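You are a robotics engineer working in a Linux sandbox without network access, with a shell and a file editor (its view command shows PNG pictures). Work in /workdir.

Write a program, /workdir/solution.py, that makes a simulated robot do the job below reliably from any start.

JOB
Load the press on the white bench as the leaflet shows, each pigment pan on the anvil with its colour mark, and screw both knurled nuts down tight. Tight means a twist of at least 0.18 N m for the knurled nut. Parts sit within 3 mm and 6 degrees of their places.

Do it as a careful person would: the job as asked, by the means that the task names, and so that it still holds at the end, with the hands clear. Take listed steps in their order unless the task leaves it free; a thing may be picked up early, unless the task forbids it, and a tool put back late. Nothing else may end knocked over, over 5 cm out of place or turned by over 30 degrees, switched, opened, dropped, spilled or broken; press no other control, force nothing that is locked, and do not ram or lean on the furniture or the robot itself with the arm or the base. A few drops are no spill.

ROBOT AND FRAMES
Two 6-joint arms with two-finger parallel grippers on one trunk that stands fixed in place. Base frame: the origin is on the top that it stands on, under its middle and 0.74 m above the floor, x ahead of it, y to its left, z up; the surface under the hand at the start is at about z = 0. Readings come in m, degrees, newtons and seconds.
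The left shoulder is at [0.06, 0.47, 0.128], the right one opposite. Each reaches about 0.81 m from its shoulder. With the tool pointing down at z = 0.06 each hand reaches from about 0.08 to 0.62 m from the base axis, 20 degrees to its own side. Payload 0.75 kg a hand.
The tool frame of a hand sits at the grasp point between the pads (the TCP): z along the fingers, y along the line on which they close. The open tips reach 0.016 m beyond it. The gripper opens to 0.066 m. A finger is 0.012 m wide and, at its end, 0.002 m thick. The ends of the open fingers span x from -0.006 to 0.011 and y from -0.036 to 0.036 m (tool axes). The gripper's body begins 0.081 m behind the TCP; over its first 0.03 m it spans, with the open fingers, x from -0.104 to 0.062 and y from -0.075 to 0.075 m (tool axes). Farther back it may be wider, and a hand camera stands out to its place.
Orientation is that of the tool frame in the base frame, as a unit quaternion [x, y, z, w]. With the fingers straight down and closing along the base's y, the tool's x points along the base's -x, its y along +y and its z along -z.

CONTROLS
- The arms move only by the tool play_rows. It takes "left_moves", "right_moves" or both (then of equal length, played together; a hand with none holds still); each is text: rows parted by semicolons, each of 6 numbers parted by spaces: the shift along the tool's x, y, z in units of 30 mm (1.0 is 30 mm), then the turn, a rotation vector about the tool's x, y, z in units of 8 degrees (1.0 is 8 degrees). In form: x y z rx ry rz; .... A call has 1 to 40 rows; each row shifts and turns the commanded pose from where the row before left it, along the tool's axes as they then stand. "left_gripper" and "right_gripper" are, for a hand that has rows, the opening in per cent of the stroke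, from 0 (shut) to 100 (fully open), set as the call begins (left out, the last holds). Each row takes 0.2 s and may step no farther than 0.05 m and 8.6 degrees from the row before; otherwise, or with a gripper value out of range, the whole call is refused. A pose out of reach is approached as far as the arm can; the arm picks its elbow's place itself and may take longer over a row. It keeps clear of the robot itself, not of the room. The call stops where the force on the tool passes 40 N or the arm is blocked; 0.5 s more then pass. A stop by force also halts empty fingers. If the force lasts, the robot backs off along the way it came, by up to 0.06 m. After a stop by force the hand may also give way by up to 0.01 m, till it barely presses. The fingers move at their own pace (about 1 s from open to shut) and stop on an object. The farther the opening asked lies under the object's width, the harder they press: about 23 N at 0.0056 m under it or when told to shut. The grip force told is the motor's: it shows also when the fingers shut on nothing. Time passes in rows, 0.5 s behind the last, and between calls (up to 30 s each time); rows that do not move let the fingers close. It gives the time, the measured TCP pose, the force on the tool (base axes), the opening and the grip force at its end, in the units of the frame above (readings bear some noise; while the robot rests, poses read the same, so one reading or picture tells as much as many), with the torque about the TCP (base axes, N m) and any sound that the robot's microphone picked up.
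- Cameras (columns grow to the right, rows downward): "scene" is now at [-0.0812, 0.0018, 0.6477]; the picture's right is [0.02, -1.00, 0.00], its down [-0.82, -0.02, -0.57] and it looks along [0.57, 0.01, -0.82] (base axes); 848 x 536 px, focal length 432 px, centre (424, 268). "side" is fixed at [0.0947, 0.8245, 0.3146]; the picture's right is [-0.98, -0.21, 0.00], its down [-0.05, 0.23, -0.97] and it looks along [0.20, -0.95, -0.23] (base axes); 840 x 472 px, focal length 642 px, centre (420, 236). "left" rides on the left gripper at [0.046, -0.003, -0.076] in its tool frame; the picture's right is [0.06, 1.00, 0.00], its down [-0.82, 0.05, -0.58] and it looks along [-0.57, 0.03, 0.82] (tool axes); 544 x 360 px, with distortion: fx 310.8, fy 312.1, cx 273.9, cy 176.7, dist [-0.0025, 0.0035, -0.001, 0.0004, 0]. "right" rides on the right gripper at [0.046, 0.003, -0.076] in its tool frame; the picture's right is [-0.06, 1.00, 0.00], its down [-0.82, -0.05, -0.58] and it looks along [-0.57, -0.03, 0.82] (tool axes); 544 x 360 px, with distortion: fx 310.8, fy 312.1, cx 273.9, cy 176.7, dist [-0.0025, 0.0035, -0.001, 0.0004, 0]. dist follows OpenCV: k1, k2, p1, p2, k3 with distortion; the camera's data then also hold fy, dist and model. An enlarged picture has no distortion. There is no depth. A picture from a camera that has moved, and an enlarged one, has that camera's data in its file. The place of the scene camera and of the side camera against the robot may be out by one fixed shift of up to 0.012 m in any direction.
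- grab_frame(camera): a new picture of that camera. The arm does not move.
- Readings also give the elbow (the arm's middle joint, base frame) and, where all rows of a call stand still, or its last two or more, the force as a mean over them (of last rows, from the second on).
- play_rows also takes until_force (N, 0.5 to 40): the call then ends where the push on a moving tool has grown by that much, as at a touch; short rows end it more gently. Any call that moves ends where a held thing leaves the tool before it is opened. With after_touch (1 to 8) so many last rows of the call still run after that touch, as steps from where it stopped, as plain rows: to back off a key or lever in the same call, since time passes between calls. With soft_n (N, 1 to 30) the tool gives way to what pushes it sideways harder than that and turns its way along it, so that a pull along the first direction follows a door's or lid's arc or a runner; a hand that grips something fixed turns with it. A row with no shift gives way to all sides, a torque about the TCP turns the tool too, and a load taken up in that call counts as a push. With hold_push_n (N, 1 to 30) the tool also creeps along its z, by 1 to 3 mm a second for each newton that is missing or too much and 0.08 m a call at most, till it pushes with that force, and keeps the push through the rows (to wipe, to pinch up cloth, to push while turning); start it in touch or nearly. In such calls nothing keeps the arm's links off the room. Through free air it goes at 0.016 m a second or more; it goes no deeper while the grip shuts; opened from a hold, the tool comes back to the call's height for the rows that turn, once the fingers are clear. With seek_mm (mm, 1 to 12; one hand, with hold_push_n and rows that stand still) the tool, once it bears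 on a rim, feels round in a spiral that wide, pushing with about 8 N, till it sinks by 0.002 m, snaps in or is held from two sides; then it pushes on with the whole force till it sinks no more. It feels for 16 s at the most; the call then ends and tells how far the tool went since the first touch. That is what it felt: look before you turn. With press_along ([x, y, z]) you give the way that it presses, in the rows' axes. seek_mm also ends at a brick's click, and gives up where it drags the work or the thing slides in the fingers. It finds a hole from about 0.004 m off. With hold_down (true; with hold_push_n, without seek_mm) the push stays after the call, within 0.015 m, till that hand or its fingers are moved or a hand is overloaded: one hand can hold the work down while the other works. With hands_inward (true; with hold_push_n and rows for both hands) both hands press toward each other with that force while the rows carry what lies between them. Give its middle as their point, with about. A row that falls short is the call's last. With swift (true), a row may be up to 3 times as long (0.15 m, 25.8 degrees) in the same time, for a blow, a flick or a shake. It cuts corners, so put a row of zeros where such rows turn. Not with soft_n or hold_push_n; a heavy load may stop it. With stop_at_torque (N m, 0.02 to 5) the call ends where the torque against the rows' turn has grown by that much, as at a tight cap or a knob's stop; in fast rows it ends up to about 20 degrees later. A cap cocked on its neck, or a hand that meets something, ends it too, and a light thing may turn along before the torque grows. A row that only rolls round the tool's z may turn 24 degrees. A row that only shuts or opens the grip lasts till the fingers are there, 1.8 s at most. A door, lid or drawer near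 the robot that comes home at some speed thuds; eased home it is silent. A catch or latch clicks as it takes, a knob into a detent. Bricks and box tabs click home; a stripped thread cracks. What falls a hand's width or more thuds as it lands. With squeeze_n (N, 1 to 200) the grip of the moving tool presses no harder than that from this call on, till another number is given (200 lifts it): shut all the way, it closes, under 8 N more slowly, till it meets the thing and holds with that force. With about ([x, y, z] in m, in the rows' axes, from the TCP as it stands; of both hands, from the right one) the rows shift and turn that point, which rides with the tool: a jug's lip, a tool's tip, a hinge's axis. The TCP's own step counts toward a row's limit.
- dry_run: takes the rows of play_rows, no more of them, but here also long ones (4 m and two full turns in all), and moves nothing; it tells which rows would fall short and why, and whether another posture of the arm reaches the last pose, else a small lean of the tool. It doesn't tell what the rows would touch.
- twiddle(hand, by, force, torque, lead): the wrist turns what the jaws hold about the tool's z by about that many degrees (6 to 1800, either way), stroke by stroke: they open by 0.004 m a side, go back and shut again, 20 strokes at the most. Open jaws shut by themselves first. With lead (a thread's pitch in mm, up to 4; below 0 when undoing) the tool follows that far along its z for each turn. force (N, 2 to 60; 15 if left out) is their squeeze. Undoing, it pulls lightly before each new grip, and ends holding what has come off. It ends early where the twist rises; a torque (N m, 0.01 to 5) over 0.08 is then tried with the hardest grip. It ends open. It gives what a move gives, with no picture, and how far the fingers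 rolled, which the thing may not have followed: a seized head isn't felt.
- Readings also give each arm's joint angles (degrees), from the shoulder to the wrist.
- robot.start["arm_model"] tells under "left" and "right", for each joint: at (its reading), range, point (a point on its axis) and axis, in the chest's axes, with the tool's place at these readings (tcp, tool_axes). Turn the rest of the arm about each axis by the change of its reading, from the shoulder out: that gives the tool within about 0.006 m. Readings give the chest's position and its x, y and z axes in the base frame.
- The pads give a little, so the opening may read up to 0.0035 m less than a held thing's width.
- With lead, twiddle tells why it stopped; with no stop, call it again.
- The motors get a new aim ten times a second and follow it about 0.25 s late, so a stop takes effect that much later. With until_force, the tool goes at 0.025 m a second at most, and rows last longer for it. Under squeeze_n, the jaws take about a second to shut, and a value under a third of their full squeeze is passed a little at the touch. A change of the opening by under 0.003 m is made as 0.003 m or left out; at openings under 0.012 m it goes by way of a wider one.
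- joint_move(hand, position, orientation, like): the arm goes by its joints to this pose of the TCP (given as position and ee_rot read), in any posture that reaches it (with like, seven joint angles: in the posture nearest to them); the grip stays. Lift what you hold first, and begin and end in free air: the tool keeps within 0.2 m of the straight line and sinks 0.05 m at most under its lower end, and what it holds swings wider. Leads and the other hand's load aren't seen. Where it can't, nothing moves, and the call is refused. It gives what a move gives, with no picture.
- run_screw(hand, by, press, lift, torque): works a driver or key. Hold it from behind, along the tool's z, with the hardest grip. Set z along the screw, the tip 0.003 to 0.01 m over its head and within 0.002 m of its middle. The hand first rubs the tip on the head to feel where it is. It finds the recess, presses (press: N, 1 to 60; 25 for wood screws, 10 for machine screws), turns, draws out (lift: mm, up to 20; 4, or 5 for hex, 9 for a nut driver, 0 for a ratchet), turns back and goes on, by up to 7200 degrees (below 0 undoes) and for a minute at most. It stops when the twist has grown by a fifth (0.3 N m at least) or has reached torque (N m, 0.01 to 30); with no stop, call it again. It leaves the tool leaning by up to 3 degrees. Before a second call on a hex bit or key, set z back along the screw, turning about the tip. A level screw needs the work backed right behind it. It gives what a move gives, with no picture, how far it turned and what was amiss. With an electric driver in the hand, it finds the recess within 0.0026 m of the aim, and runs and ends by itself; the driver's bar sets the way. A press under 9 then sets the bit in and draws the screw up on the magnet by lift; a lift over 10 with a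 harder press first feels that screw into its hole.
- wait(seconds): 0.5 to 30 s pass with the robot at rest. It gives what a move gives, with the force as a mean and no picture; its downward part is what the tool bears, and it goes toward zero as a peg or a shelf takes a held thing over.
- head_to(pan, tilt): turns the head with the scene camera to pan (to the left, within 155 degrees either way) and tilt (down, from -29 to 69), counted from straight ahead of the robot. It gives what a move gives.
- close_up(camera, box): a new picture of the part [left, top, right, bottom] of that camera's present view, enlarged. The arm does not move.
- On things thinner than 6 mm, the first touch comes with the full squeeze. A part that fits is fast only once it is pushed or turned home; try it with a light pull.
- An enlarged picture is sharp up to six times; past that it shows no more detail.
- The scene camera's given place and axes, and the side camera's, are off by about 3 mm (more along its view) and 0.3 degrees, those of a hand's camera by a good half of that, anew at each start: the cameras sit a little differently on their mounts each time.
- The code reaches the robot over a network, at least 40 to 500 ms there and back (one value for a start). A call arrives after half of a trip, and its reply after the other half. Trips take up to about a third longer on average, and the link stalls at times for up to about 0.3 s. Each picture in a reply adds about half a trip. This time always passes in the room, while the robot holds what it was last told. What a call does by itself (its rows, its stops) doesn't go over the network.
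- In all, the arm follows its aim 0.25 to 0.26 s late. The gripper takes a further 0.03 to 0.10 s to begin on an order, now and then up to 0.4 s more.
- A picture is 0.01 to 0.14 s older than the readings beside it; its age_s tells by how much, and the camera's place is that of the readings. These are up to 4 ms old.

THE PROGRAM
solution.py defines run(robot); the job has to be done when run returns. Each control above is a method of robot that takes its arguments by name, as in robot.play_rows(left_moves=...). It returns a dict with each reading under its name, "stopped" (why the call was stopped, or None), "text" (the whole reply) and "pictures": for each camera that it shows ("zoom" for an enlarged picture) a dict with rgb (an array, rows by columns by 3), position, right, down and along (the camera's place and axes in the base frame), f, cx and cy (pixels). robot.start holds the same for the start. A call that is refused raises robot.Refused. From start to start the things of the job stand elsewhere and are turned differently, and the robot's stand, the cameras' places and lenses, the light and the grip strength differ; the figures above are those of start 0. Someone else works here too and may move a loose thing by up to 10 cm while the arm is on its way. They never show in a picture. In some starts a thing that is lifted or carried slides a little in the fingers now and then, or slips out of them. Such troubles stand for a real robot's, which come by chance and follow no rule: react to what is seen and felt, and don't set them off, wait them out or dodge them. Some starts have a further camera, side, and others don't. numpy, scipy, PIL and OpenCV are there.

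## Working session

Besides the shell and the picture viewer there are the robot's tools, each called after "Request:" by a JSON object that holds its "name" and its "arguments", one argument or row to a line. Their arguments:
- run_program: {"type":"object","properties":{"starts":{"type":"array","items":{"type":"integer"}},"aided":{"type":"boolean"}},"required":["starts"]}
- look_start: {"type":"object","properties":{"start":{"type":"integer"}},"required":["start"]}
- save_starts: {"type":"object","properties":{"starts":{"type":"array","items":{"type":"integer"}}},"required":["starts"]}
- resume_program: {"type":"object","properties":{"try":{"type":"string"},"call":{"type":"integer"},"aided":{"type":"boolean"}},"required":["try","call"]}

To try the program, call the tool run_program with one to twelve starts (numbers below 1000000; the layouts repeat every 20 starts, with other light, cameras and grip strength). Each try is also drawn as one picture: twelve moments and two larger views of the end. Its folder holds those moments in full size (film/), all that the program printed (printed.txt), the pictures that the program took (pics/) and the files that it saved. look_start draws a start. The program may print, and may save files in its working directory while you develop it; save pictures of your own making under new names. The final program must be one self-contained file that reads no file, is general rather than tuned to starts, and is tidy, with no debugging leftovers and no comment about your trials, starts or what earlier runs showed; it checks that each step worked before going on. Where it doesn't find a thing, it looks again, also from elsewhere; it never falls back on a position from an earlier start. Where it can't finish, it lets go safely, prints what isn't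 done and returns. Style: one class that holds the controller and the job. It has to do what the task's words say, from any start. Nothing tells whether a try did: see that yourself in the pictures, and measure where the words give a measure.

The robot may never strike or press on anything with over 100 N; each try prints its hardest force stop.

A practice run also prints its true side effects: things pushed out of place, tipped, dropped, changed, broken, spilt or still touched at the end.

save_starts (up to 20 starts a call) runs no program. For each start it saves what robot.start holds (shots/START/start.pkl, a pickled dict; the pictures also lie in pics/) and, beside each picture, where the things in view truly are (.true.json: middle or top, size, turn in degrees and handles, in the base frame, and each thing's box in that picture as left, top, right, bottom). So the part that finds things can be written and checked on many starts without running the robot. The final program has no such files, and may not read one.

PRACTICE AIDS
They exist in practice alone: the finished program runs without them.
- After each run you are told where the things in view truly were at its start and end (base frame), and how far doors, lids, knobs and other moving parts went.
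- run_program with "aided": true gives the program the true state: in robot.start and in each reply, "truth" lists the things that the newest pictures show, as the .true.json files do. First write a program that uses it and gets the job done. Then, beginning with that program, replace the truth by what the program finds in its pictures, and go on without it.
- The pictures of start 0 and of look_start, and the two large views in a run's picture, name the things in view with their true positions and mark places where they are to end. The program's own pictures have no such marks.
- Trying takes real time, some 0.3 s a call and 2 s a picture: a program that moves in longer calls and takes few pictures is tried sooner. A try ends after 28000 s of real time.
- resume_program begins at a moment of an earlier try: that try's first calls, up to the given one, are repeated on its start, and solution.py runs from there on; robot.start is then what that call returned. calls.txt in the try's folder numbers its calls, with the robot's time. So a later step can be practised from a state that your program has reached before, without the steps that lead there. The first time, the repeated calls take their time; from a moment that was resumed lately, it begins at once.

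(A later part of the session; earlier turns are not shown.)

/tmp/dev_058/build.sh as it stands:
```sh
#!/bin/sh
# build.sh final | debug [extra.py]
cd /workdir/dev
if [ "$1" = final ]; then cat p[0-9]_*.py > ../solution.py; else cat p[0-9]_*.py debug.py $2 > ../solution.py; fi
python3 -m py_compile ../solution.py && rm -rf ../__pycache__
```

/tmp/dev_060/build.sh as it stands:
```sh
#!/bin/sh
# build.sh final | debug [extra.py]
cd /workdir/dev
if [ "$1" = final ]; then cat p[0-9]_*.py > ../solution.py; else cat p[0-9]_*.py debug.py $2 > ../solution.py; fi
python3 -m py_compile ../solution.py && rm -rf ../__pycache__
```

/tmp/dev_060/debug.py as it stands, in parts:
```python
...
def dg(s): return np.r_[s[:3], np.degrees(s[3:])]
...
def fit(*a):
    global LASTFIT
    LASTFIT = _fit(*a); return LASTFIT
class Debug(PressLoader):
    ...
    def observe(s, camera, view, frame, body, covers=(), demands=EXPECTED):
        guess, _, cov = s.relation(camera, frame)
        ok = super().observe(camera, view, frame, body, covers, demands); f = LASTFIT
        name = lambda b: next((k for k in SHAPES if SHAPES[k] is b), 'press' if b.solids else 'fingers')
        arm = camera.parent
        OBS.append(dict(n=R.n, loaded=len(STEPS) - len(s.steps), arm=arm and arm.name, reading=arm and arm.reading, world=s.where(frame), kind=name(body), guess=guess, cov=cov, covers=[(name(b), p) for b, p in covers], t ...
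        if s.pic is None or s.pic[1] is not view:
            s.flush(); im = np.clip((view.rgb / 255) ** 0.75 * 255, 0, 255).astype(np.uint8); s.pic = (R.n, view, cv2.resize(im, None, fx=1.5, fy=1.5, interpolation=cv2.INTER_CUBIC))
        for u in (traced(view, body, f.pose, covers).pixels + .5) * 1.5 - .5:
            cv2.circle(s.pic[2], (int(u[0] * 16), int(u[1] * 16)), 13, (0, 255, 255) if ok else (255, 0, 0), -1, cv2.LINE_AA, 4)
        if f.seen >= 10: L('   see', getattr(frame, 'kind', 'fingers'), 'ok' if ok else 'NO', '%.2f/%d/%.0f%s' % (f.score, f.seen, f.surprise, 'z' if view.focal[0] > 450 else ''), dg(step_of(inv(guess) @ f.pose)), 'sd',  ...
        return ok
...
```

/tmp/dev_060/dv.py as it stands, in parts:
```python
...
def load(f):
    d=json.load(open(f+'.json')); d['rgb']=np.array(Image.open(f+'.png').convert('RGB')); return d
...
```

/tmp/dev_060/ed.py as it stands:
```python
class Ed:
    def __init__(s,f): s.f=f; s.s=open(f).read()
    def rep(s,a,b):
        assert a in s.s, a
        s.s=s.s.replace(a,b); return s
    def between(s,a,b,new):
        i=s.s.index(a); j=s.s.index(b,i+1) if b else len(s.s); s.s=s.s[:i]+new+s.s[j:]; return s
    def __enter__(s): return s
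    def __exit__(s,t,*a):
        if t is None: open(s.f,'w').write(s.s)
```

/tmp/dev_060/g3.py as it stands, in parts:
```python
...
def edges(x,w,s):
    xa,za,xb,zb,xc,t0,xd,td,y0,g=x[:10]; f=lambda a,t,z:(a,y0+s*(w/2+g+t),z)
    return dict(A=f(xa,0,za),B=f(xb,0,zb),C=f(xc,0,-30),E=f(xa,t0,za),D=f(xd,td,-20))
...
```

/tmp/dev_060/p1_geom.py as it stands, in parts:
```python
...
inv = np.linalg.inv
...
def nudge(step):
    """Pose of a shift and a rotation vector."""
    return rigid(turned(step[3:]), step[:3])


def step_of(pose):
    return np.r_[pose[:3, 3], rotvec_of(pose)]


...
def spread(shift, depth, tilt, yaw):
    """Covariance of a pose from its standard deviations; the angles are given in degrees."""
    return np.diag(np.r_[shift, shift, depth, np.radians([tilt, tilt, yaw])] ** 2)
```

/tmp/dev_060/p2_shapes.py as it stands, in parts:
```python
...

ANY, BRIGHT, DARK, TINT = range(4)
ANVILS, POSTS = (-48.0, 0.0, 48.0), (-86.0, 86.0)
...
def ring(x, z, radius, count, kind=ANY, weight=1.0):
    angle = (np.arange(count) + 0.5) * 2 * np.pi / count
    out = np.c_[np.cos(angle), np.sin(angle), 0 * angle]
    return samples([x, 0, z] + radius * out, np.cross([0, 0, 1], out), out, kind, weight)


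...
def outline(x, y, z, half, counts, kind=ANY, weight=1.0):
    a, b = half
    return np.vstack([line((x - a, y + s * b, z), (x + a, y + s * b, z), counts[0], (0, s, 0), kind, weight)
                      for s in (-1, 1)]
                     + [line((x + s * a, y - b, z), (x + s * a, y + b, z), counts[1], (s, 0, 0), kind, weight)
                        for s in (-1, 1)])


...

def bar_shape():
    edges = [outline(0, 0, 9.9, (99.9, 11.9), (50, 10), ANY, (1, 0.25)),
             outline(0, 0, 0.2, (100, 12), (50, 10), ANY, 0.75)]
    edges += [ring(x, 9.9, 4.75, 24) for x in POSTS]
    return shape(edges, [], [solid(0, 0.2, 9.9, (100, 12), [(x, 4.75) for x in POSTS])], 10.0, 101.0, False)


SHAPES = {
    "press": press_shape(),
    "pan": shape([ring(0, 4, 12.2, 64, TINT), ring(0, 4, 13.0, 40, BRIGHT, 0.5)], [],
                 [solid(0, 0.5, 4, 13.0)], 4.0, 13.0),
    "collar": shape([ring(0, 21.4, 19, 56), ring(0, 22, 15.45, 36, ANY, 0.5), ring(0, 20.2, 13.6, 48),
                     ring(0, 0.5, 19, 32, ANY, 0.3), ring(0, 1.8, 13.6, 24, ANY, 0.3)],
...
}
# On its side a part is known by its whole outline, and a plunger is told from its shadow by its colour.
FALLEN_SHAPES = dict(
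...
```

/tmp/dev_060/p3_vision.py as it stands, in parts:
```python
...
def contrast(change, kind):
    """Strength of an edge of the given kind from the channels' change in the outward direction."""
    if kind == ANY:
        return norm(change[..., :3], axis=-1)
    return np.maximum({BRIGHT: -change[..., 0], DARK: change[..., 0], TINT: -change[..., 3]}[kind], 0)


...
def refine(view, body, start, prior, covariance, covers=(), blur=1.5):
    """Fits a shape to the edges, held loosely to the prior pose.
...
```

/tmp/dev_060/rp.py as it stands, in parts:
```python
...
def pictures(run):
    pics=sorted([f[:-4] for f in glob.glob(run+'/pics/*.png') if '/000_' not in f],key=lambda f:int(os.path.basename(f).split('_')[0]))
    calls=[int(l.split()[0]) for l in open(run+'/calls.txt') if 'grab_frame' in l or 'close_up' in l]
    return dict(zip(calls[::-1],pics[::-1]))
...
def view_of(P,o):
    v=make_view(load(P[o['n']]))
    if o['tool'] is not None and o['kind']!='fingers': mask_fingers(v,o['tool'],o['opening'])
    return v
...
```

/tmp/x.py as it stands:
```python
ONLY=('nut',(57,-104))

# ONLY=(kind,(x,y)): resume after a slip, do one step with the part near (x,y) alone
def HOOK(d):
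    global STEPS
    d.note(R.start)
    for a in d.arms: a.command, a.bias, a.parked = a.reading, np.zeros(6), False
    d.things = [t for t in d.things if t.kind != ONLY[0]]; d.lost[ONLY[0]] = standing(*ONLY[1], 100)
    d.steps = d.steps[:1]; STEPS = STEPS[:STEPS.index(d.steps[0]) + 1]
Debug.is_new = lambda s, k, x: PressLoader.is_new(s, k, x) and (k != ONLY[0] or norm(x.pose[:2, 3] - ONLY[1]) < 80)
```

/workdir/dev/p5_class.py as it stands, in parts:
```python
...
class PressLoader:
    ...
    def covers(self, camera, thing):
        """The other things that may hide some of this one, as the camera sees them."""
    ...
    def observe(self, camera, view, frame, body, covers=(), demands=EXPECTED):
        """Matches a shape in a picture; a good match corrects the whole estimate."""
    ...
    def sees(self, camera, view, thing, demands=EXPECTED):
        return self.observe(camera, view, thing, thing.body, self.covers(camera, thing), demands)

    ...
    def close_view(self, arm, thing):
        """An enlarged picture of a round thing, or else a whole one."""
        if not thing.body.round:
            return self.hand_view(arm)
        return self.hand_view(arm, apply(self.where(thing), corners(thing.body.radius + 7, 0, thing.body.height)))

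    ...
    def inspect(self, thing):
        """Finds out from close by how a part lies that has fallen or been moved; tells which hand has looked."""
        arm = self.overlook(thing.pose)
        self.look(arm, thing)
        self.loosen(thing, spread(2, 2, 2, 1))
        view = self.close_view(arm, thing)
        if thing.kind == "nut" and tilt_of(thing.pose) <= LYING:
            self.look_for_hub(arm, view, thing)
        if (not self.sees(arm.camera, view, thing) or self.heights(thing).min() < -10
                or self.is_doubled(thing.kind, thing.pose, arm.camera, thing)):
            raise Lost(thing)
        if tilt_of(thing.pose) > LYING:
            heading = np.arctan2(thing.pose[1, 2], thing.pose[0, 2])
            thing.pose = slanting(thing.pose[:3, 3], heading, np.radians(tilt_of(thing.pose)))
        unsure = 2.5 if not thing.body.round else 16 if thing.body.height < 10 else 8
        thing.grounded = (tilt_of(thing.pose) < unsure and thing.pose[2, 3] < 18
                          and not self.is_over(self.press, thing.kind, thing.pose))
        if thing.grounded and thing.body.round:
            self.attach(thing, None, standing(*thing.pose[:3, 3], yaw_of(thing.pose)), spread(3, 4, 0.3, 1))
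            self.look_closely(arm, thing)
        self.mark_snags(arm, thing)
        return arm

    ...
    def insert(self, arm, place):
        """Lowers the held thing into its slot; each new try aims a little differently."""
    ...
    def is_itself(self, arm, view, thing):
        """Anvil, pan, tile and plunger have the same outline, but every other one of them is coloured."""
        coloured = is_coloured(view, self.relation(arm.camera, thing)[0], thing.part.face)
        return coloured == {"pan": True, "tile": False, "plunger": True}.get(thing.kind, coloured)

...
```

```bash
cd /workdir/dev; sed -n 215,250p p3_vision.py; cat > t24.py <<'EOF'
from rp import *
import re
for run in sorted(glob.glob('../runs/06[12]_*')+glob.glob('../runs/058_*')):
    ns=[(int(l.split('/')[0]),l.split()[2],l.split()[3]) for l in open(run+'/log.txt') if 'SEATED '+sys.argv[1] in l]
    P=pictures(run); O=pickle.load(open(run+'/obs.pkl','rb'))
    for n,kind,ok in ns:
        o=[o for o in O if o['n']==n and o['kind']==kind][-1]
        v=view_of(P,o); cov=[(SHAPES[k],p) for k,p in o['covers']]; b=SHAPES[kind]
        out=[]
        for dz,t in ((0,0),(2,1.33),(2,-1.33),(4,0),(9,0)):
            g=o['guess']@nudge(np.r_[0,0,dz,0,np.radians(t),0])
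            f=refine(v,b,g,g,spread(1.0,0.4,0.2,0.4),cov)
            out.append('%.2f/%.0f(%.1f,%.1f)'%(f.score,f.surprise,*dg(step_of(inv(g)@f.pose))[[2,4]]))
        print(run[-2:],n,ok[0],'free %.2f'%o['score'],dg(step_of(inv(o['guess'])@o['pose']))[[2,4]].round(1),*out)
EOF
python3 t24.py bar
```

```text
    for pose in poses:
        trace = traced(view, body, pose)
        points = np.pad((trace.pixels - project(view, origin)) * origin[2] / view.focal, ((0, 0), (0, 1)))
        votes = vote(points, trace.normals, trace.kinds, trace.weights / np.sqrt(trace.weights.sum() + 1))
        found += [(votes[y, x], shifted(pose, np.r_[x - half, y - half, 0] * cell * pose[2, 3] / origin[2]))
                  for y, x in peaks_of(votes, count)]
    return sorted(found, key=lambda item: -item[0])


def fit(view, body, pose, covariance, covers=()):
    """Pose of a shape in the camera's frame, given a guess and its covariance."""
    sigma = np.sqrt(np.diag(covariance))
    starts = []
    if not body.solids:
        starts = [pose @ standing(*np.multiply(way, sigma[:3])) for way in product((-1, 1), repeat=3)]
    elif sigma[:2].max() > 0.8:
        turns = (0,) if body.round or sigma[5] < 0.01 else np.linspace(-2, 2, 7) * sigma[5]
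        radius = 3.5 * sigma[:2].max() + 2
        for rise in (0,) if sigma[2] < 2.0 else (-1.5, 0, 1.5):
            starts += search(view, body, pose @ standing(z=rise * sigma[2]), radius, turns, 2, covers)
        starts = [start for _, start in sorted(starts, key=lambda item: -item[0])[:4]]
        if body.round and pose[2, 3] > 50 and pose[:3, 2] @ pose[:3, 3] > -0.6 * norm(pose[:3, 3]):
            starts += [start for _, start in rummage(view, body, [pose], 3.5 * sigma[:3].max() + 2, 2)]
    blur = 1.0 if body.round else 1.5
    fits = [refine(view, body, start, pose, covariance, covers, blur) for start in [pose] + starts]
    best = max(fits, key=lambda f: f.score * f.seen ** 0.5 * np.exp(-f.surprise / 120))
    again = refine(view, body, best.pose, pose, covariance, covers, 0.5)
    return again if again.score > 0.97 * best.score else best


def is_on_bench(point):
    return -120 < point[0] < 560 and abs(point[1]) < 590 - 0.3 * max(point[0] - 380, 0) and -20 < point[2] < 120


def changes(view, earlier, count):
    """The points on the bench where a picture differs most from an earlier one that was taken alike."""
56 564 T free 0.83 [-0.9  0.2] 0.84/3(-0.3,0.1) 0.80/10(-1.0,-0.3) 0.81/30(-1.1,0.4) 0.79/38(-1.8,0.1) 0.69/14(-1.4,-0.2)
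57 464 T free 0.84 [-0.   0.2] 0.83/0(-0.1,0.0) 0.80/8(-0.8,-0.4) 0.81/26(-1.1,0.5) 0.79/36(-2.0,0.1) 0.62/1(-0.3,0.0)
58 493 T free 0.88 [-0.6  0.2] 0.87/1(-0.2,0.1) 0.84/10(-1.0,-0.3) 0.86/27(-1.0,0.4) 0.84/36(-1.8,0.0) 0.69/35(-0.9,-0.7)
59 513 T free 0.83 [-1.1  0.2] 0.83/2(-0.4,0.0) 0.79/11(-1.1,-0.3) 0.80/27(-1.0,0.4) 0.78/35(-1.7,0.0) 0.65/37(-0.5,-0.6)
60 456 T free 0.87 [-1.3  0.3] 0.87/5(-0.5,0.1) 0.83/12(-1.1,-0.2) 0.84/36(-1.1,0.5) 0.82/44(-1.8,0.1) 0.68/14(-1.4,-0.3)
61 482 T free 0.83 [-0.6 -0.2] 0.80/1(0.1,0.0) 0.78/4(-0.2,-0.3) 0.76/5(-0.4,0.3) 0.77/9(-0.9,0.0) 0.68/18(-1.6,-0.1)
62 513 T free 0.84 [-0.   0.8] 0.83/5(-0.1,0.2) 0.82/8(-0.9,-0.1) 0.82/41(-1.0,0.6) 0.82/46(-1.8,0.3) 0.64/11(-1.2,-0.2)
63 459 T free 0.80 [0.5 0.7] 0.81/2(-0.0,0.2) 0.79/6(-0.9,-0.2) 0.70/12(-0.4,0.4) 0.72/17(-1.1,0.2) 0.66/28(-1.9,-0.0)
64 452 T free 0.89 [-0.2  0.3] 0.88/1(-0.0,0.1) 0.86/6(-0.7,-0.3) 0.85/22(-0.7,0.4) 0.85/26(-1.4,0.1) 0.69/17(-1.5,-0.1)
65 471 T free 0.89 [-0.8  0.2] 0.88/2(-0.3,0.1) 0.85/9(-1.0,-0.3) 0.86/28(-0.9,0.4) 0.84/35(-1.6,0.1) 0.66/9(-1.1,-0.2)
66 424 T free 0.86 [-0.3  0.3] 0.85/2(-0.2,0.1) 0.83/8(-0.9,-0.3) 0.83/27(-0.8,0.5) 0.82/33(-1.6,0.1) 0.66/11(-1.1,-0.3)
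67 691 T free 0.69 [-1.6 -1.1] 0.68/1(-0.1,-0.1) 0.66/3(-0.4,-0.2) 0.61/10(-0.5,0.3) 0.65/9(-0.7,0.2) 0.55/17(-1.6,-0.0)
68 576 T free 0.87 [-0.8  0.2] 0.85/4(-0.4,0.1) 0.82/15(-1.2,-0.3) 0.71/3(-0.3,0.2) 0.71/7(-0.9,-0.1) 0.67/5(0.4,-0.2)
69 486 T free 0.74 [-1.4 -0.7] 0.72/1(-0.4,-0.1) 0.70/4(-0.5,-0.3) 0.69/17(-0.9,0.3) 0.67/18(-1.3,0.1) 0.54/2(0.0,-0.0)
70 547 T free 0.85 [-0.7  0.2] 0.85/4(-0.3,0.1) 0.82/11(-1.1,-0.3) 0.84/34(-1.0,0.4) 0.82/43(-1.8,0.1) 0.66/17(-1.6,-0.2)
71 470 T free 0.85 [-1.1  0.5] 0.84/3(-0.4,0.1) 0.81/11(-1.1,-0.3) 0.81/31(-1.0,0.5) 0.80/38(-1.8,0.2) 0.69/10(-1.2,-0.2)
72 619 F free 0.67 [5.4 3.4] 0.78/0(-0.1,-0.0) 0.77/6(-0.7,-0.3) 0.76/22(-1.0,0.3) 0.73/27(-1.6,0.1) 0.62/9(0.1,-0.3)
72 669 T free 0.77 [-1.2 -0.3] 0.76/2(-0.5,-0.1) 0.71/15(-1.2,-0.4) 0.67/3(-0.4,0.1) 0.66/9(-1.1,-0.2) 0.60/14(-1.4,-0.2)
73 492 T free 0.79 [ 1.2 -0.2] 0.85/3(-0.3,0.1) 0.81/15(-1.3,-0.4) 0.73/14(-0.7,0.4) 0.74/22(-1.6,0.0) 0.59/5(0.2,0.3)
74 509 T free 0.86 [0.2 0.1] 0.86/1(0.0,0.1) 0.85/5(-0.6,-0.3) 0.84/22(-0.6,0.5) 0.84/26(-1.4,0.1) 0.66/10(-1.2,-0.1)
75 432 T free 0.80 [-1.1 -0.6] 0.78/1(-0.2,-0.1) 0.78/2(-0.3,-0.2) 0.75/8(-0.5,0.2) 0.75/9(-0.7,-0.0) 0.67/16(-1.3,-0.0)
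76 602 T free 0.87 [-1.4 -0.1] 0.86/4(-0.5,-0.0) 0.78/2(-0.3,-0.2) 0.84/30(-1.2,0.3) 0.78/16(-1.0,0.1) 0.63/14(-1.4,-0.2)
77 436 T free 0.86 [0.7 0.6] 0.86/1(0.1,0.1) 0.86/2(-0.4,-0.2) 0.84/25(-0.9,0.6) 0.84/30(-1.7,0.2) 0.74/14(-1.1,-0.4)
78 483 T free 0.89 [-0.5 -0.2] 0.88/1(-0.2,-0.0) 0.84/9(-0.8,-0.4) 0.87/19(-0.9,0.3) 0.83/27(-1.6,-0.0) 0.67/17(0.3,-0.4)
79 488 T free 0.87 [-2.1 -0.2] 0.86/7(-0.8,-0.0) 0.80/19(-1.4,-0.4) 0.84/39(-1.4,0.3) 0.79/51(-2.1,-0.0) 0.67/39(-0.7,-0.8)
80 436 T free 0.88 [-0.7  0.4] 0.87/3(-0.3,0.1) 0.84/9(-1.0,-0.2) 0.83/30(-0.9,0.5) 0.83/35(-1.6,0.1) 0.57/1(0.4,0.0)
81 495 T free 0.82 [-0.7  0.2] 0.82/1(-0.3,0.0) 0.77/4(-0.5,-0.3) 0.74/2(0.0,0.2) 0.71/3(-0.6,0.0) 0.66/20(-1.6,-0.1)
82 452 T free 0.84 [0.3 0.9] 0.83/4(-0.0,0.2) 0.82/6(-0.7,-0.1) 0.67/2(-0.1,0.2) 0.82/39(-1.6,0.3) 0.66/9(-1.1,-0.1)
83 461 T free 0.68 [-0.5 -0.2] 0.68/1(-0.2,-0.0) 0.65/9(-0.9,-0.3) 0.68/26(-1.3,0.3) 0.65/39(-2.1,0.1) 0.52/27(-2.0,-0.1)
84 487 T free 0.86 [-0.3  0.1] 0.86/0(-0.1,0.0) 0.84/5(-0.6,-0.3) 0.81/19(-0.7,0.4) 0.81/23(-1.3,0.1) 0.70/9(-1.1,-0.1)
85 429 T free 0.87 [-1. -0.] 0.85/2(-0.4,-0.0) 0.80/12(-1.1,-0.4) 0.85/25(-1.0,0.3) 0.81/34(-1.7,-0.0) 0.66/16(-1.5,-0.2)
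86 447 T free 0.89 [-0.4 -0. ] 0.89/2(-0.2,-0.0) 0.85/9(-0.9,-0.3) 0.88/26(-0.9,0.4) 0.85/33(-1.7,0.0) 0.66/16(-1.5,-0.1)
87 540 T free 0.69 [-0.8 -0.3] 0.70/0(-0.1,-0.0) 0.68/2(-0.4,-0.2) 0.67/16(-0.8,0.3) 0.67/21(-1.3,0.1) 0.54/11(-1.3,0.0)
88 587 T free 0.87 [-1.6 -0.2] 0.85/6(-0.7,-0.0) 0.79/18(-1.4,-0.4) 0.84/37(-1.3,0.3) 0.75/26(-1.1,0.3) 0.67/29(-1.0,-0.6)
89 503 F free 0.63 [3.4 2.4] 0.69/4(-0.6,-0.2) 0.61/4(0.2,0.2) 0.60/5(-0.7,0.0) 0.53/8(-0.1,0.4) 0.53/3(-0.3,0.2)
89 579 F free 0.68 [4.3 2.3] 0.63/4(0.7,0.1) 0.66/6(0.5,0.2) 0.61/17(-0.1,0.3) 0.65/29(-0.2,0.5) 0.54/4(-0.4,0.0)
89 684 F free 0.73 [4.2 3.3] 0.66/2(-0.4,-0.2) 0.64/4(0.5,0.3) 0.63/6(-0.7,0.1) 0.59/21(-0.2,0.6) 0.55/4(-0.0,0.3)
89 770 F free 0.71 [4.4 3.8] 0.71/9(-0.9,-0.1) 0.67/18(-1.4,-0.3) 0.62/13(-1.0,0.0) 0.62/46(-2.0,-0.0) 0.53/3(0.4,-0.1)
89 865 T free 0.85 [-1.1 -0.3] 0.85/3(-0.5,-0.0) 0.79/15(-1.3,-0.4) 0.76/9(-0.8,0.1) 0.70/18(-1.4,-0.0) 0.69/2(-0.2,0.1)
90 605 T free 0.86 [-0.9 -0.2] 0.85/3(-0.5,-0.0) 0.81/15(-1.2,-0.4) 0.82/33(-1.2,0.4) 0.80/45(-1.9,-0.0) 0.65/22(-1.7,-0.4)
91 441 T free 0.80 [-1.3 -0.5] 0.80/1(-0.3,-0.0) 0.81/4(-0.6,-0.3) 0.77/21(-1.1,0.3) 0.75/16(-1.0,0.2) 0.46/17(-0.3,0.7)
```

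```bash
cd /workdir/dev; cat > t24.py <<'EOF'
from rp import *
import re
for run in sorted(glob.glob('../runs/06[12]_*')+glob.glob('../runs/058_*')+glob.glob('../runs/048_*')):
    ns=[(int(l.split('/')[0]),l.split()[2],l.split()[3]) for l in open(run+'/log.txt') if 'SEATED '+sys.argv[1] in l]
    P=pictures(run); O=pickle.load(open(run+'/obs.pkl','rb'))
    for n,kind,ok in ns:
        o=[o for o in O if o['n']==n and o['kind']==kind][-1]
        v=view_of(P,o); cov=[(SHAPES[k],p) for k,p in o['covers']]; b=SHAPES[kind]
        out=[];bad=False
        for own in (spread(1.5,1.5,3,1),spread(1.5,1.5,0.7,1),spread(1.0,1.0,0.7,0.5)):
            C=o['cov']-spread(1.5,1.5,3,1)+own; g=o['guess']
            f=fit(v,b,g,C,cov); ch=own@inv(C)@step_of(inv(g)@f.pose); m=ch[2]+86*abs(ch[4])
            out.append('%.2f/%.0f(%.1f,%.1f)=%.1f'%(f.score,f.surprise,*dg(ch)[[2,4]],m)); bad|=m>1.3
        if bad: print(run[-2:],n,ok[0],*out)
EOF
python3 t24.py bar
```

```text
54 521 F 0.69/13(4.2,4.6)=11.2 0.71/32(4.5,2.2)=7.8 0.85/2(-0.7,0.3)=-0.3
63 459 T 0.80/2(0.3,0.7)=1.3 0.81/1(0.1,0.5)=0.7 0.81/1(0.0,0.5)=0.8
72 619 F 0.67/12(4.2,3.5)=9.5 0.64/23(3.8,2.3)=7.3 0.78/0(-0.2,-0.1)=-0.0
73 492 T 0.79/2(1.0,-0.2)=1.3 0.85/0(-0.5,0.3)=-0.0 0.85/1(-0.4,0.3)=0.1
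77 436 T 0.86/0(0.6,0.6)=1.5 0.86/0(0.4,0.4)=1.0 0.86/1(0.4,0.4)=0.9
82 452 T 0.84/0(0.2,0.9)=1.5 0.84/2(0.2,0.7)=1.2 0.84/2(0.0,0.8)=1.2
89 503 F 0.63/5(2.5,2.4)=6.1 0.62/11(2.3,1.7)=4.9 0.62/12(1.5,1.7)=4.2
89 579 F 0.68/8(3.3,2.4)=7.0 0.67/16(3.2,1.6)=5.6 0.68/17(2.1,1.8)=4.8
89 684 F 0.73/8(3.3,3.3)=8.2 0.70/20(3.5,2.4)=7.1 0.70/21(2.4,2.3)=5.8
89 770 F 0.71/10(3.4,3.8)=9.1 0.69/29(3.8,2.5)=7.6 0.76/6(-1.8,-0.6)=-0.9
```

```bash
cd /workdir/dev; cat > t24.py <<'EOF'
from rp import *
import dv,copy
_c=dv.contrast
def contrast(change,kind): return np.maximum(change[...,3],0) if kind==4 else _c(change,kind)
dv.contrast=contrast
B=copy.deepcopy(SHAPES['bar']); long=np.abs(B.edges[:,3])>0.999; long&=np.abs(B.edges[:,1])>11; B.edges[long,9]=4
for run in sorted(glob.glob('../runs/06[12]_*')+glob.glob('../runs/058_*')+glob.glob('../runs/048_*')):
    ns=[(int(l.split('/')[0]),l.split()[2],l.split()[3]) for l in open(run+'/log.txt') if 'SEATED '+sys.argv[1] in l]
    P=pictures(run); O=pickle.load(open(run+'/obs.pkl','rb'))
    for n,kind,ok in ns:
        o=[o for o in O if o['n']==n and o['kind']==kind][-1]
        v=view_of(P,o); cov=[(SHAPES[k],p) for k,p in o['covers']]
        out=[];bad=False
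        for b,own in ((SHAPES['bar'],spread(1.5,1.5,3,1)),(B,spread(1.5,1.5,3,1))):
            C=o['cov']-spread(1.5,1.5,3,1)+own; g=o['guess']
            f=fit(v,b,g,C,cov); ch=own@inv(C)@step_of(inv(g)@f.pose); m=ch[2]+86*abs(ch[4])
            out.append('%.2f/%.0f(%.1f,%.1f)=%.1f'%(f.score,f.surprise,*dg(ch)[[2,4]],m)); bad|=m>1.3 or f.score<0.6
        if bad: print(run[-2:],n,ok[0],*out)
EOF
python3 t24.py bar
```

```text
42 484 T 0.86/0(0.0,0.8)=1.3 0.68/0(0.3,0.9)=1.6
43 514 T 0.77/0(0.1,0.2)=0.4 0.57/0(0.6,0.5)=1.4
48 556 T 0.82/1(-1.2,-0.1)=-1.0 0.66/3(0.7,0.6)=1.6
51 474 T 0.75/1(-0.9,-0.2)=-0.6 0.77/1(-0.0,0.9)=1.4
53 501 T 0.88/0(-0.6,0.0)=-0.6 0.71/0(0.3,0.7)=1.3
54 521 F 0.69/13(4.2,4.6)=11.2 0.70/1(0.0,0.8)=1.3
57 464 T 0.84/0(-0.0,0.2)=0.3 0.62/1(0.9,1.0)=2.4
63 459 T 0.80/2(0.3,0.7)=1.3 0.65/2(0.6,0.9)=2.0
68 576 T 0.87/1(-0.7,0.2)=-0.4 0.67/3(1.0,0.8)=2.2
72 619 F 0.67/12(4.2,3.5)=9.5 0.68/1(-0.6,-0.2)=-0.4
73 492 T 0.79/2(1.0,-0.2)=1.3 0.58/0(0.1,0.8)=1.3
74 509 T 0.86/0(0.1,0.2)=0.3 0.75/1(0.8,0.5)=1.5
77 436 T 0.86/0(0.6,0.6)=1.5 0.63/1(0.9,0.8)=2.1
80 436 T 0.88/1(-0.6,0.4)=-0.1 0.76/1(0.1,1.0)=1.5
82 452 T 0.84/0(0.2,0.9)=1.5 0.59/0(0.1,0.9)=1.4
83 461 T 0.68/0(-0.3,-0.1)=-0.2 0.45/0(-0.0,0.1)=0.1
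89 503 F 0.63/5(2.5,2.4)=6.1 0.72/0(-0.8,-0.2)=-0.5
89 579 F 0.68/8(3.3,2.4)=7.0 0.76/1(-1.0,-0.2)=-0.7
89 684 F 0.73/8(3.3,3.3)=8.2 0.75/0(-0.6,-0.1)=-0.5
89 770 F 0.71/10(3.4,3.8)=9.1 0.76/2(-1.4,-0.2)=-1.1
```

```bash
cd /workdir/dev; python3 - <<'EOF'
s=open('t24.py').read()
s=s.replace("B.edges[long,9]=4","E=B.edges[long].copy(); E[:,9]=4; E[:,10:12]*=float(sys.argv[2]); B.edges[long,10:12]*=1-float(sys.argv[2]); B.edges=np.vstack([B.edges,E])")
s=s.replace("((SHAPES['bar'],spread(1.5,1.5,3,1)),(B,spread(1.5,1.5,3,1)))","((B,spread(1.5,1.5,3,1)),)").replace("m>1.3 or","m>1.2 or")
open('t24.py','w').write(s)
EOF
python3 t24.py bar 0.5 & python3 t24.py bar 0.65 > /tmp/o2; wait; echo; cat /tmp/o2
```

```text
42 484 T 0.76/0(0.2,0.9)=1.5
62 513 T 0.74/1(0.0,0.8)=1.3
63 459 T 0.72/2(0.5,0.8)=1.6
77 436 T 0.74/0(0.8,0.7)=1.8
82 452 T 0.71/0(0.2,0.9)=1.5
83 461 T 0.56/0(-0.3,-0.0)=-0.2

42 484 T 0.73/0(0.2,0.8)=1.5
57 464 T 0.69/0(0.4,0.6)=1.4
62 513 T 0.71/1(0.0,0.8)=1.3
63 459 T 0.70/2(0.5,0.8)=1.7
68 576 T 0.70/1(0.2,0.7)=1.2
77 436 T 0.71/0(0.8,0.7)=1.9
82 452 T 0.68/0(0.2,0.9)=1.5
83 461 T 0.53/0(-0.2,0.1)=-0.1
```

```bash
cd /workdir/dev; cat > /tmp/e.py <<'EOF'
import sys; sys.path.insert(0,'/workdir/dev')
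from ed import Ed
with Ed('/workdir/dev/p2_shapes.py') as e:
    e.rep("ANY, BRIGHT, DARK, TINT = range(4)","ANY, BRIGHT, DARK, TINT, PALE = range(5)")
    e.rep('''def bar_shape():
    edges = [outline(0, 0, 9.9, (99.9, 11.9), (50, 10), ANY, (1, 0.25)),
             outline(0, 0, 0.2, (100, 12), (50, 10), ANY, 0.75)]
    edges += [ring(x, 9.9, 4.75, 24) for x in POSTS]
''','''def bar_shape(kind=ANY):
    """kind is the contrast that is asked of every other sample along the bar's sides."""
    edges = [outline(0, 0, 9.9, (99.9, 11.9), (50, 10), ANY, (1, 0.25)),
             outline(0, 0, 0.2, (100, 12), (50, 10), ANY, 0.75)]
    for level in edges:
        level[:100:2, 9] = kind
    edges += [ring(x, 9.9, 4.75, 24) for x in POSTS]
''')
    e.rep('''# On its side a part''','''# Over the coloured guide plate the bar's edges are told from the plate's by their paleness.
SEATED_SHAPES = dict(SHAPES, bar=bar_shape(PALE))
# On its side a part''')
with Ed('/workdir/dev/p3_vision.py') as e:
    e.rep('''    return np.maximum({BRIGHT: -change[..., 0], DARK: change[..., 0], TINT: -change[..., 3]}[kind], 0)
''','''    channel, sign = {BRIGHT: (0, -1), DARK: (0, 1), TINT: (3, -1), PALE: (3, 1)}[kind]
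    return np.maximum(sign * change[..., channel], 0)
''')
with Ed('/workdir/dev/p5_class.py') as e:
    e.rep('''            view = self.close_view(arm, thing)
            if self.sees(arm.camera, view, thing) and self.is_itself(arm, view, thing):
''','''            view = self.close_view(arm, thing)
            seen = self.observe(arm.camera, view, thing, SEATED_SHAPES[thing.kind], self.covers(arm.camera, thing))
            if seen and self.is_itself(arm, view, thing):
''')
with Ed('/workdir/dev/debug.py') as e:
    e.rep("if SHAPES[k] is b)","if SHAPES[k] is b or SEATED_SHAPES[k] is b)")
EOF
python3 /tmp/e.py; python3 - <<'EOF'
s=open('/workdir/dev/t24.py').read()
a=s.index('import dv'); b=s.index('for run in')
open('/workdir/dev/t24.py','w').write(s[:a]+"B=SEATED_SHAPES['bar']\n"+s[b:])
EOF
python3 t24.py bar; grep -h "SEATED.*False" ../runs/0{48,58,61,62}_*/log.txt | grep -v bar | cut -c1-100
```

```text
42 484 T 0.75/0(0.2,0.9)=1.6
63 459 T 0.73/2(0.4,0.8)=1.6
77 436 T 0.75/0(0.8,0.7)=1.8
82 452 T 0.71/0(0.2,0.9)=1.6
83 461 T 0.57/0(-0.2,0.1)=0.0
271/602 SEATED tile False [-2.3 -0.4  4.5] tilt 7.6
335/815 SEATED plunger False [-1.3  0.3 -5.6] tilt 0.3
360/864 SEATED plunger False [-1.8 -0.3 -5. ] tilt 0.5
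387/917 SEATED plunger False [-0.5 -0.4 -4.9] tilt 0.3
418/981 SEATED plunger False [-1.8 -0.4 -4.9] tilt 0.5
448/1042 SEATED plunger False [-2.5  0.7 -4.5] tilt 0.3
63/168 SEATED pan False [-0.7 -6.8  0.6] tilt 0.6
83/205 SEATED pan False [ 0.3 -2.7  0.4] tilt 0.3
```

```bash
cd /workdir/dev; cat drop.py; grep -h -B3 "held thing left" ../runs/0{48,58,61,62}_*/log.txt | grep -v "  ap\|  pl" | cut -c1-90 | grep -v "see \|err\|^--" | head -50
```

```text
import random
_play = Debug.play
def play(s, arm, commands, opening=None, **o):
    key = len(s.steps); st = s.__dict__.setdefault('drops', {})
    if arm.held and arm.held.kind in DROP and opening is None:
        if key not in st: st[key] = random.Random(hash((key, round(float(s.press.pose[0, 3]))))).randint(*DROP_ROWS)
        k = st[key]
        if k >= 0:
            if k < len(commands) - 2:
                st[key] = -1
                if k: _play(s, arm, commands[:k], None, **o)
                p = s.where(arm.held)
                L('NOTE drop', arm.held.kind, p[:3, 3].round(), 'on press', (inv(s.press.pose) @ p)[:2, 3].round())
                _play(s, arm, commands[k:k + 2], arm.opening + 14)
                _play(s, arm, [raised(arm.reading, 15), raised(arm.reading, 30)] + [raised(arm.reading, 30)] * 2)
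                _play(s, arm, [arm.command] * 5, 0)
                arm.command, arm.bias = arm.reading, np.zeros(6)
                return False
            st[key] = max(k - len(commands), 0)
    return _play(s, arm, commands, opening, **o)
Debug.play = play
_install = Debug.install
def install(s, kind, slot):
    bad = s.__dict__.setdefault('bad', set())
    if kind == 'tighten' or (slot in bad and kind != 'plate' and kind != 'bar'): s.steps.pop(0); return
    try: _install(s, kind, slot)
    except Setback as e:
        L('NOTE GAVE UP', e); bad.add(slot); s.lost.clear()
        if kind in ('plate', 'bar') or any(a.held for a in s.arms): raise
        s.steps.pop(0)
Debug.install = install
293/615       mv 5 z66.4 miss [-0.2 -1.8  1.5  0.2 -0.1 -0.5] bias [ 2.7  1.5  0.5  0.4 -0
293/615  sight
293/615  travel
294/623 !! play_rows stopped in row 29 (left hand): the held thing left the tool; the comm
387/814       mv 5 z64.8 miss [ 0.7 -0.   2.  -0.1 -0.1 -0.3] bias [ 2.3 -0.3  0.6 -0.3 -0
387/814  sight
387/814  travel
388/820 !! play_rows stopped in row 24 (right hand): the held thing left the tool; the com
246/598       mv 5 z54.8 miss [ 1.8 -0.1 -0.7  0.1 -0.2  0. ] bias [-2.7  1.  -0.1 -0.   0
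246/598  sight
246/598  travel
247/603 !! play_rows stopped in row 20 (right hand): the held thing left the tool; the com
58/158       mv 5 z65.1 miss [-0.5  0.6  2.4  0.2 -0.3 -0.3] bias [ 0.3  1.9  1.4  0.4 -0.
58/158  sight
58/158  travel
59/164 !! play_rows stopped in row 26 (left hand): the held thing left the tool; the comma
266/638  set_grip 0
268/642 !! play_rows stopped in row 6 (left hand): the held thing left the tool; the comma
413/996       mv 5 z68.4 miss [ 0.7  0.2  1.1  0.1 -0.1 -0.2] bias [ 1.3 -1.  -1.1 -0.4 -0
413/996  sight
413/996  travel
414/998 !! play_rows stopped in row 5 (right hand): the held thing left the tool; the comm
466/1125       mv 5 z64.7 miss [-0.6 -1.2  0.9  0.2 -0.2  0.2] bias [ 0.8 -2.2 -0.  -0.1 -
466/1125  sight
466/1125  travel
467/1130 !! play_rows stopped in row 20 (right hand): the held thing left the tool; the co
487/1193       mv 5 z62.2 miss [-0.4 -0.8 -1.2 -0.2  0.2 -0.1] bias [ 0.9  1.1 -1.2  0.1 -
487/1193  sight
487/1193  travel
488/1199 !! play_rows stopped in row 21 (right hand): the held thing left the tool; the co
261/554       mv 5 z66.3 miss [-0.7  0.1 -3.9  0.4  0.2 -0.1] bias [ 0.9 -0.2  1.4  0.1 -0
261/554  sight
261/554  travel
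262/560 !! play_rows stopped in row 22 (left hand): the held thing left the tool; the comm
297/627  settle 3 2.5
298/631 !! play_rows stopped in row 4 (left hand): the held thing left the tool; the comma
337/711       mv 5 z66.8 miss [ 1.1 -0.8  1.1  0.1 -0.1  0.1] bias [0. 0. 0. 0. 0. 0.] F [
337/711  sight
337/711  travel
338/713 !! play_rows stopped in row 4 (right hand): the held thing left the tool; the comm
90/242       mv 5 z65.6 miss [-0.3  0.5 -0.3 -0.3  0.2  0. ] bias [-0.9  1.   0.7  0.  -0.
90/242  sight
90/242  travel
91/245 !! play_rows stopped in row 10 (left hand): the held thing left the tool; the comma
330/850  settle 3 2.5
331/855 !! play_rows stopped in row 5 (left hand): the held thing left the tool; the comma
259/551       mv 5 z64.4 miss [-1.5 -1.4  2.1 -0.2 -0.2  0. ] bias [ 1.9  1.1  0.8  0.4 -0
259/551  sight
259/551  travel
260/556 !! play_rows stopped in row 22 (left hand): the held thing left the tool; the comm
```

```bash
cd /workdir/dev; (echo "DROP=('pan','collar','tile','plunger','plate','bar','nut'); DROP_ROWS=(8,36)"; cat drop.py) > /tmp/x.py; sh build.sh debug /tmp/x.py
```

```text
(no output)
```

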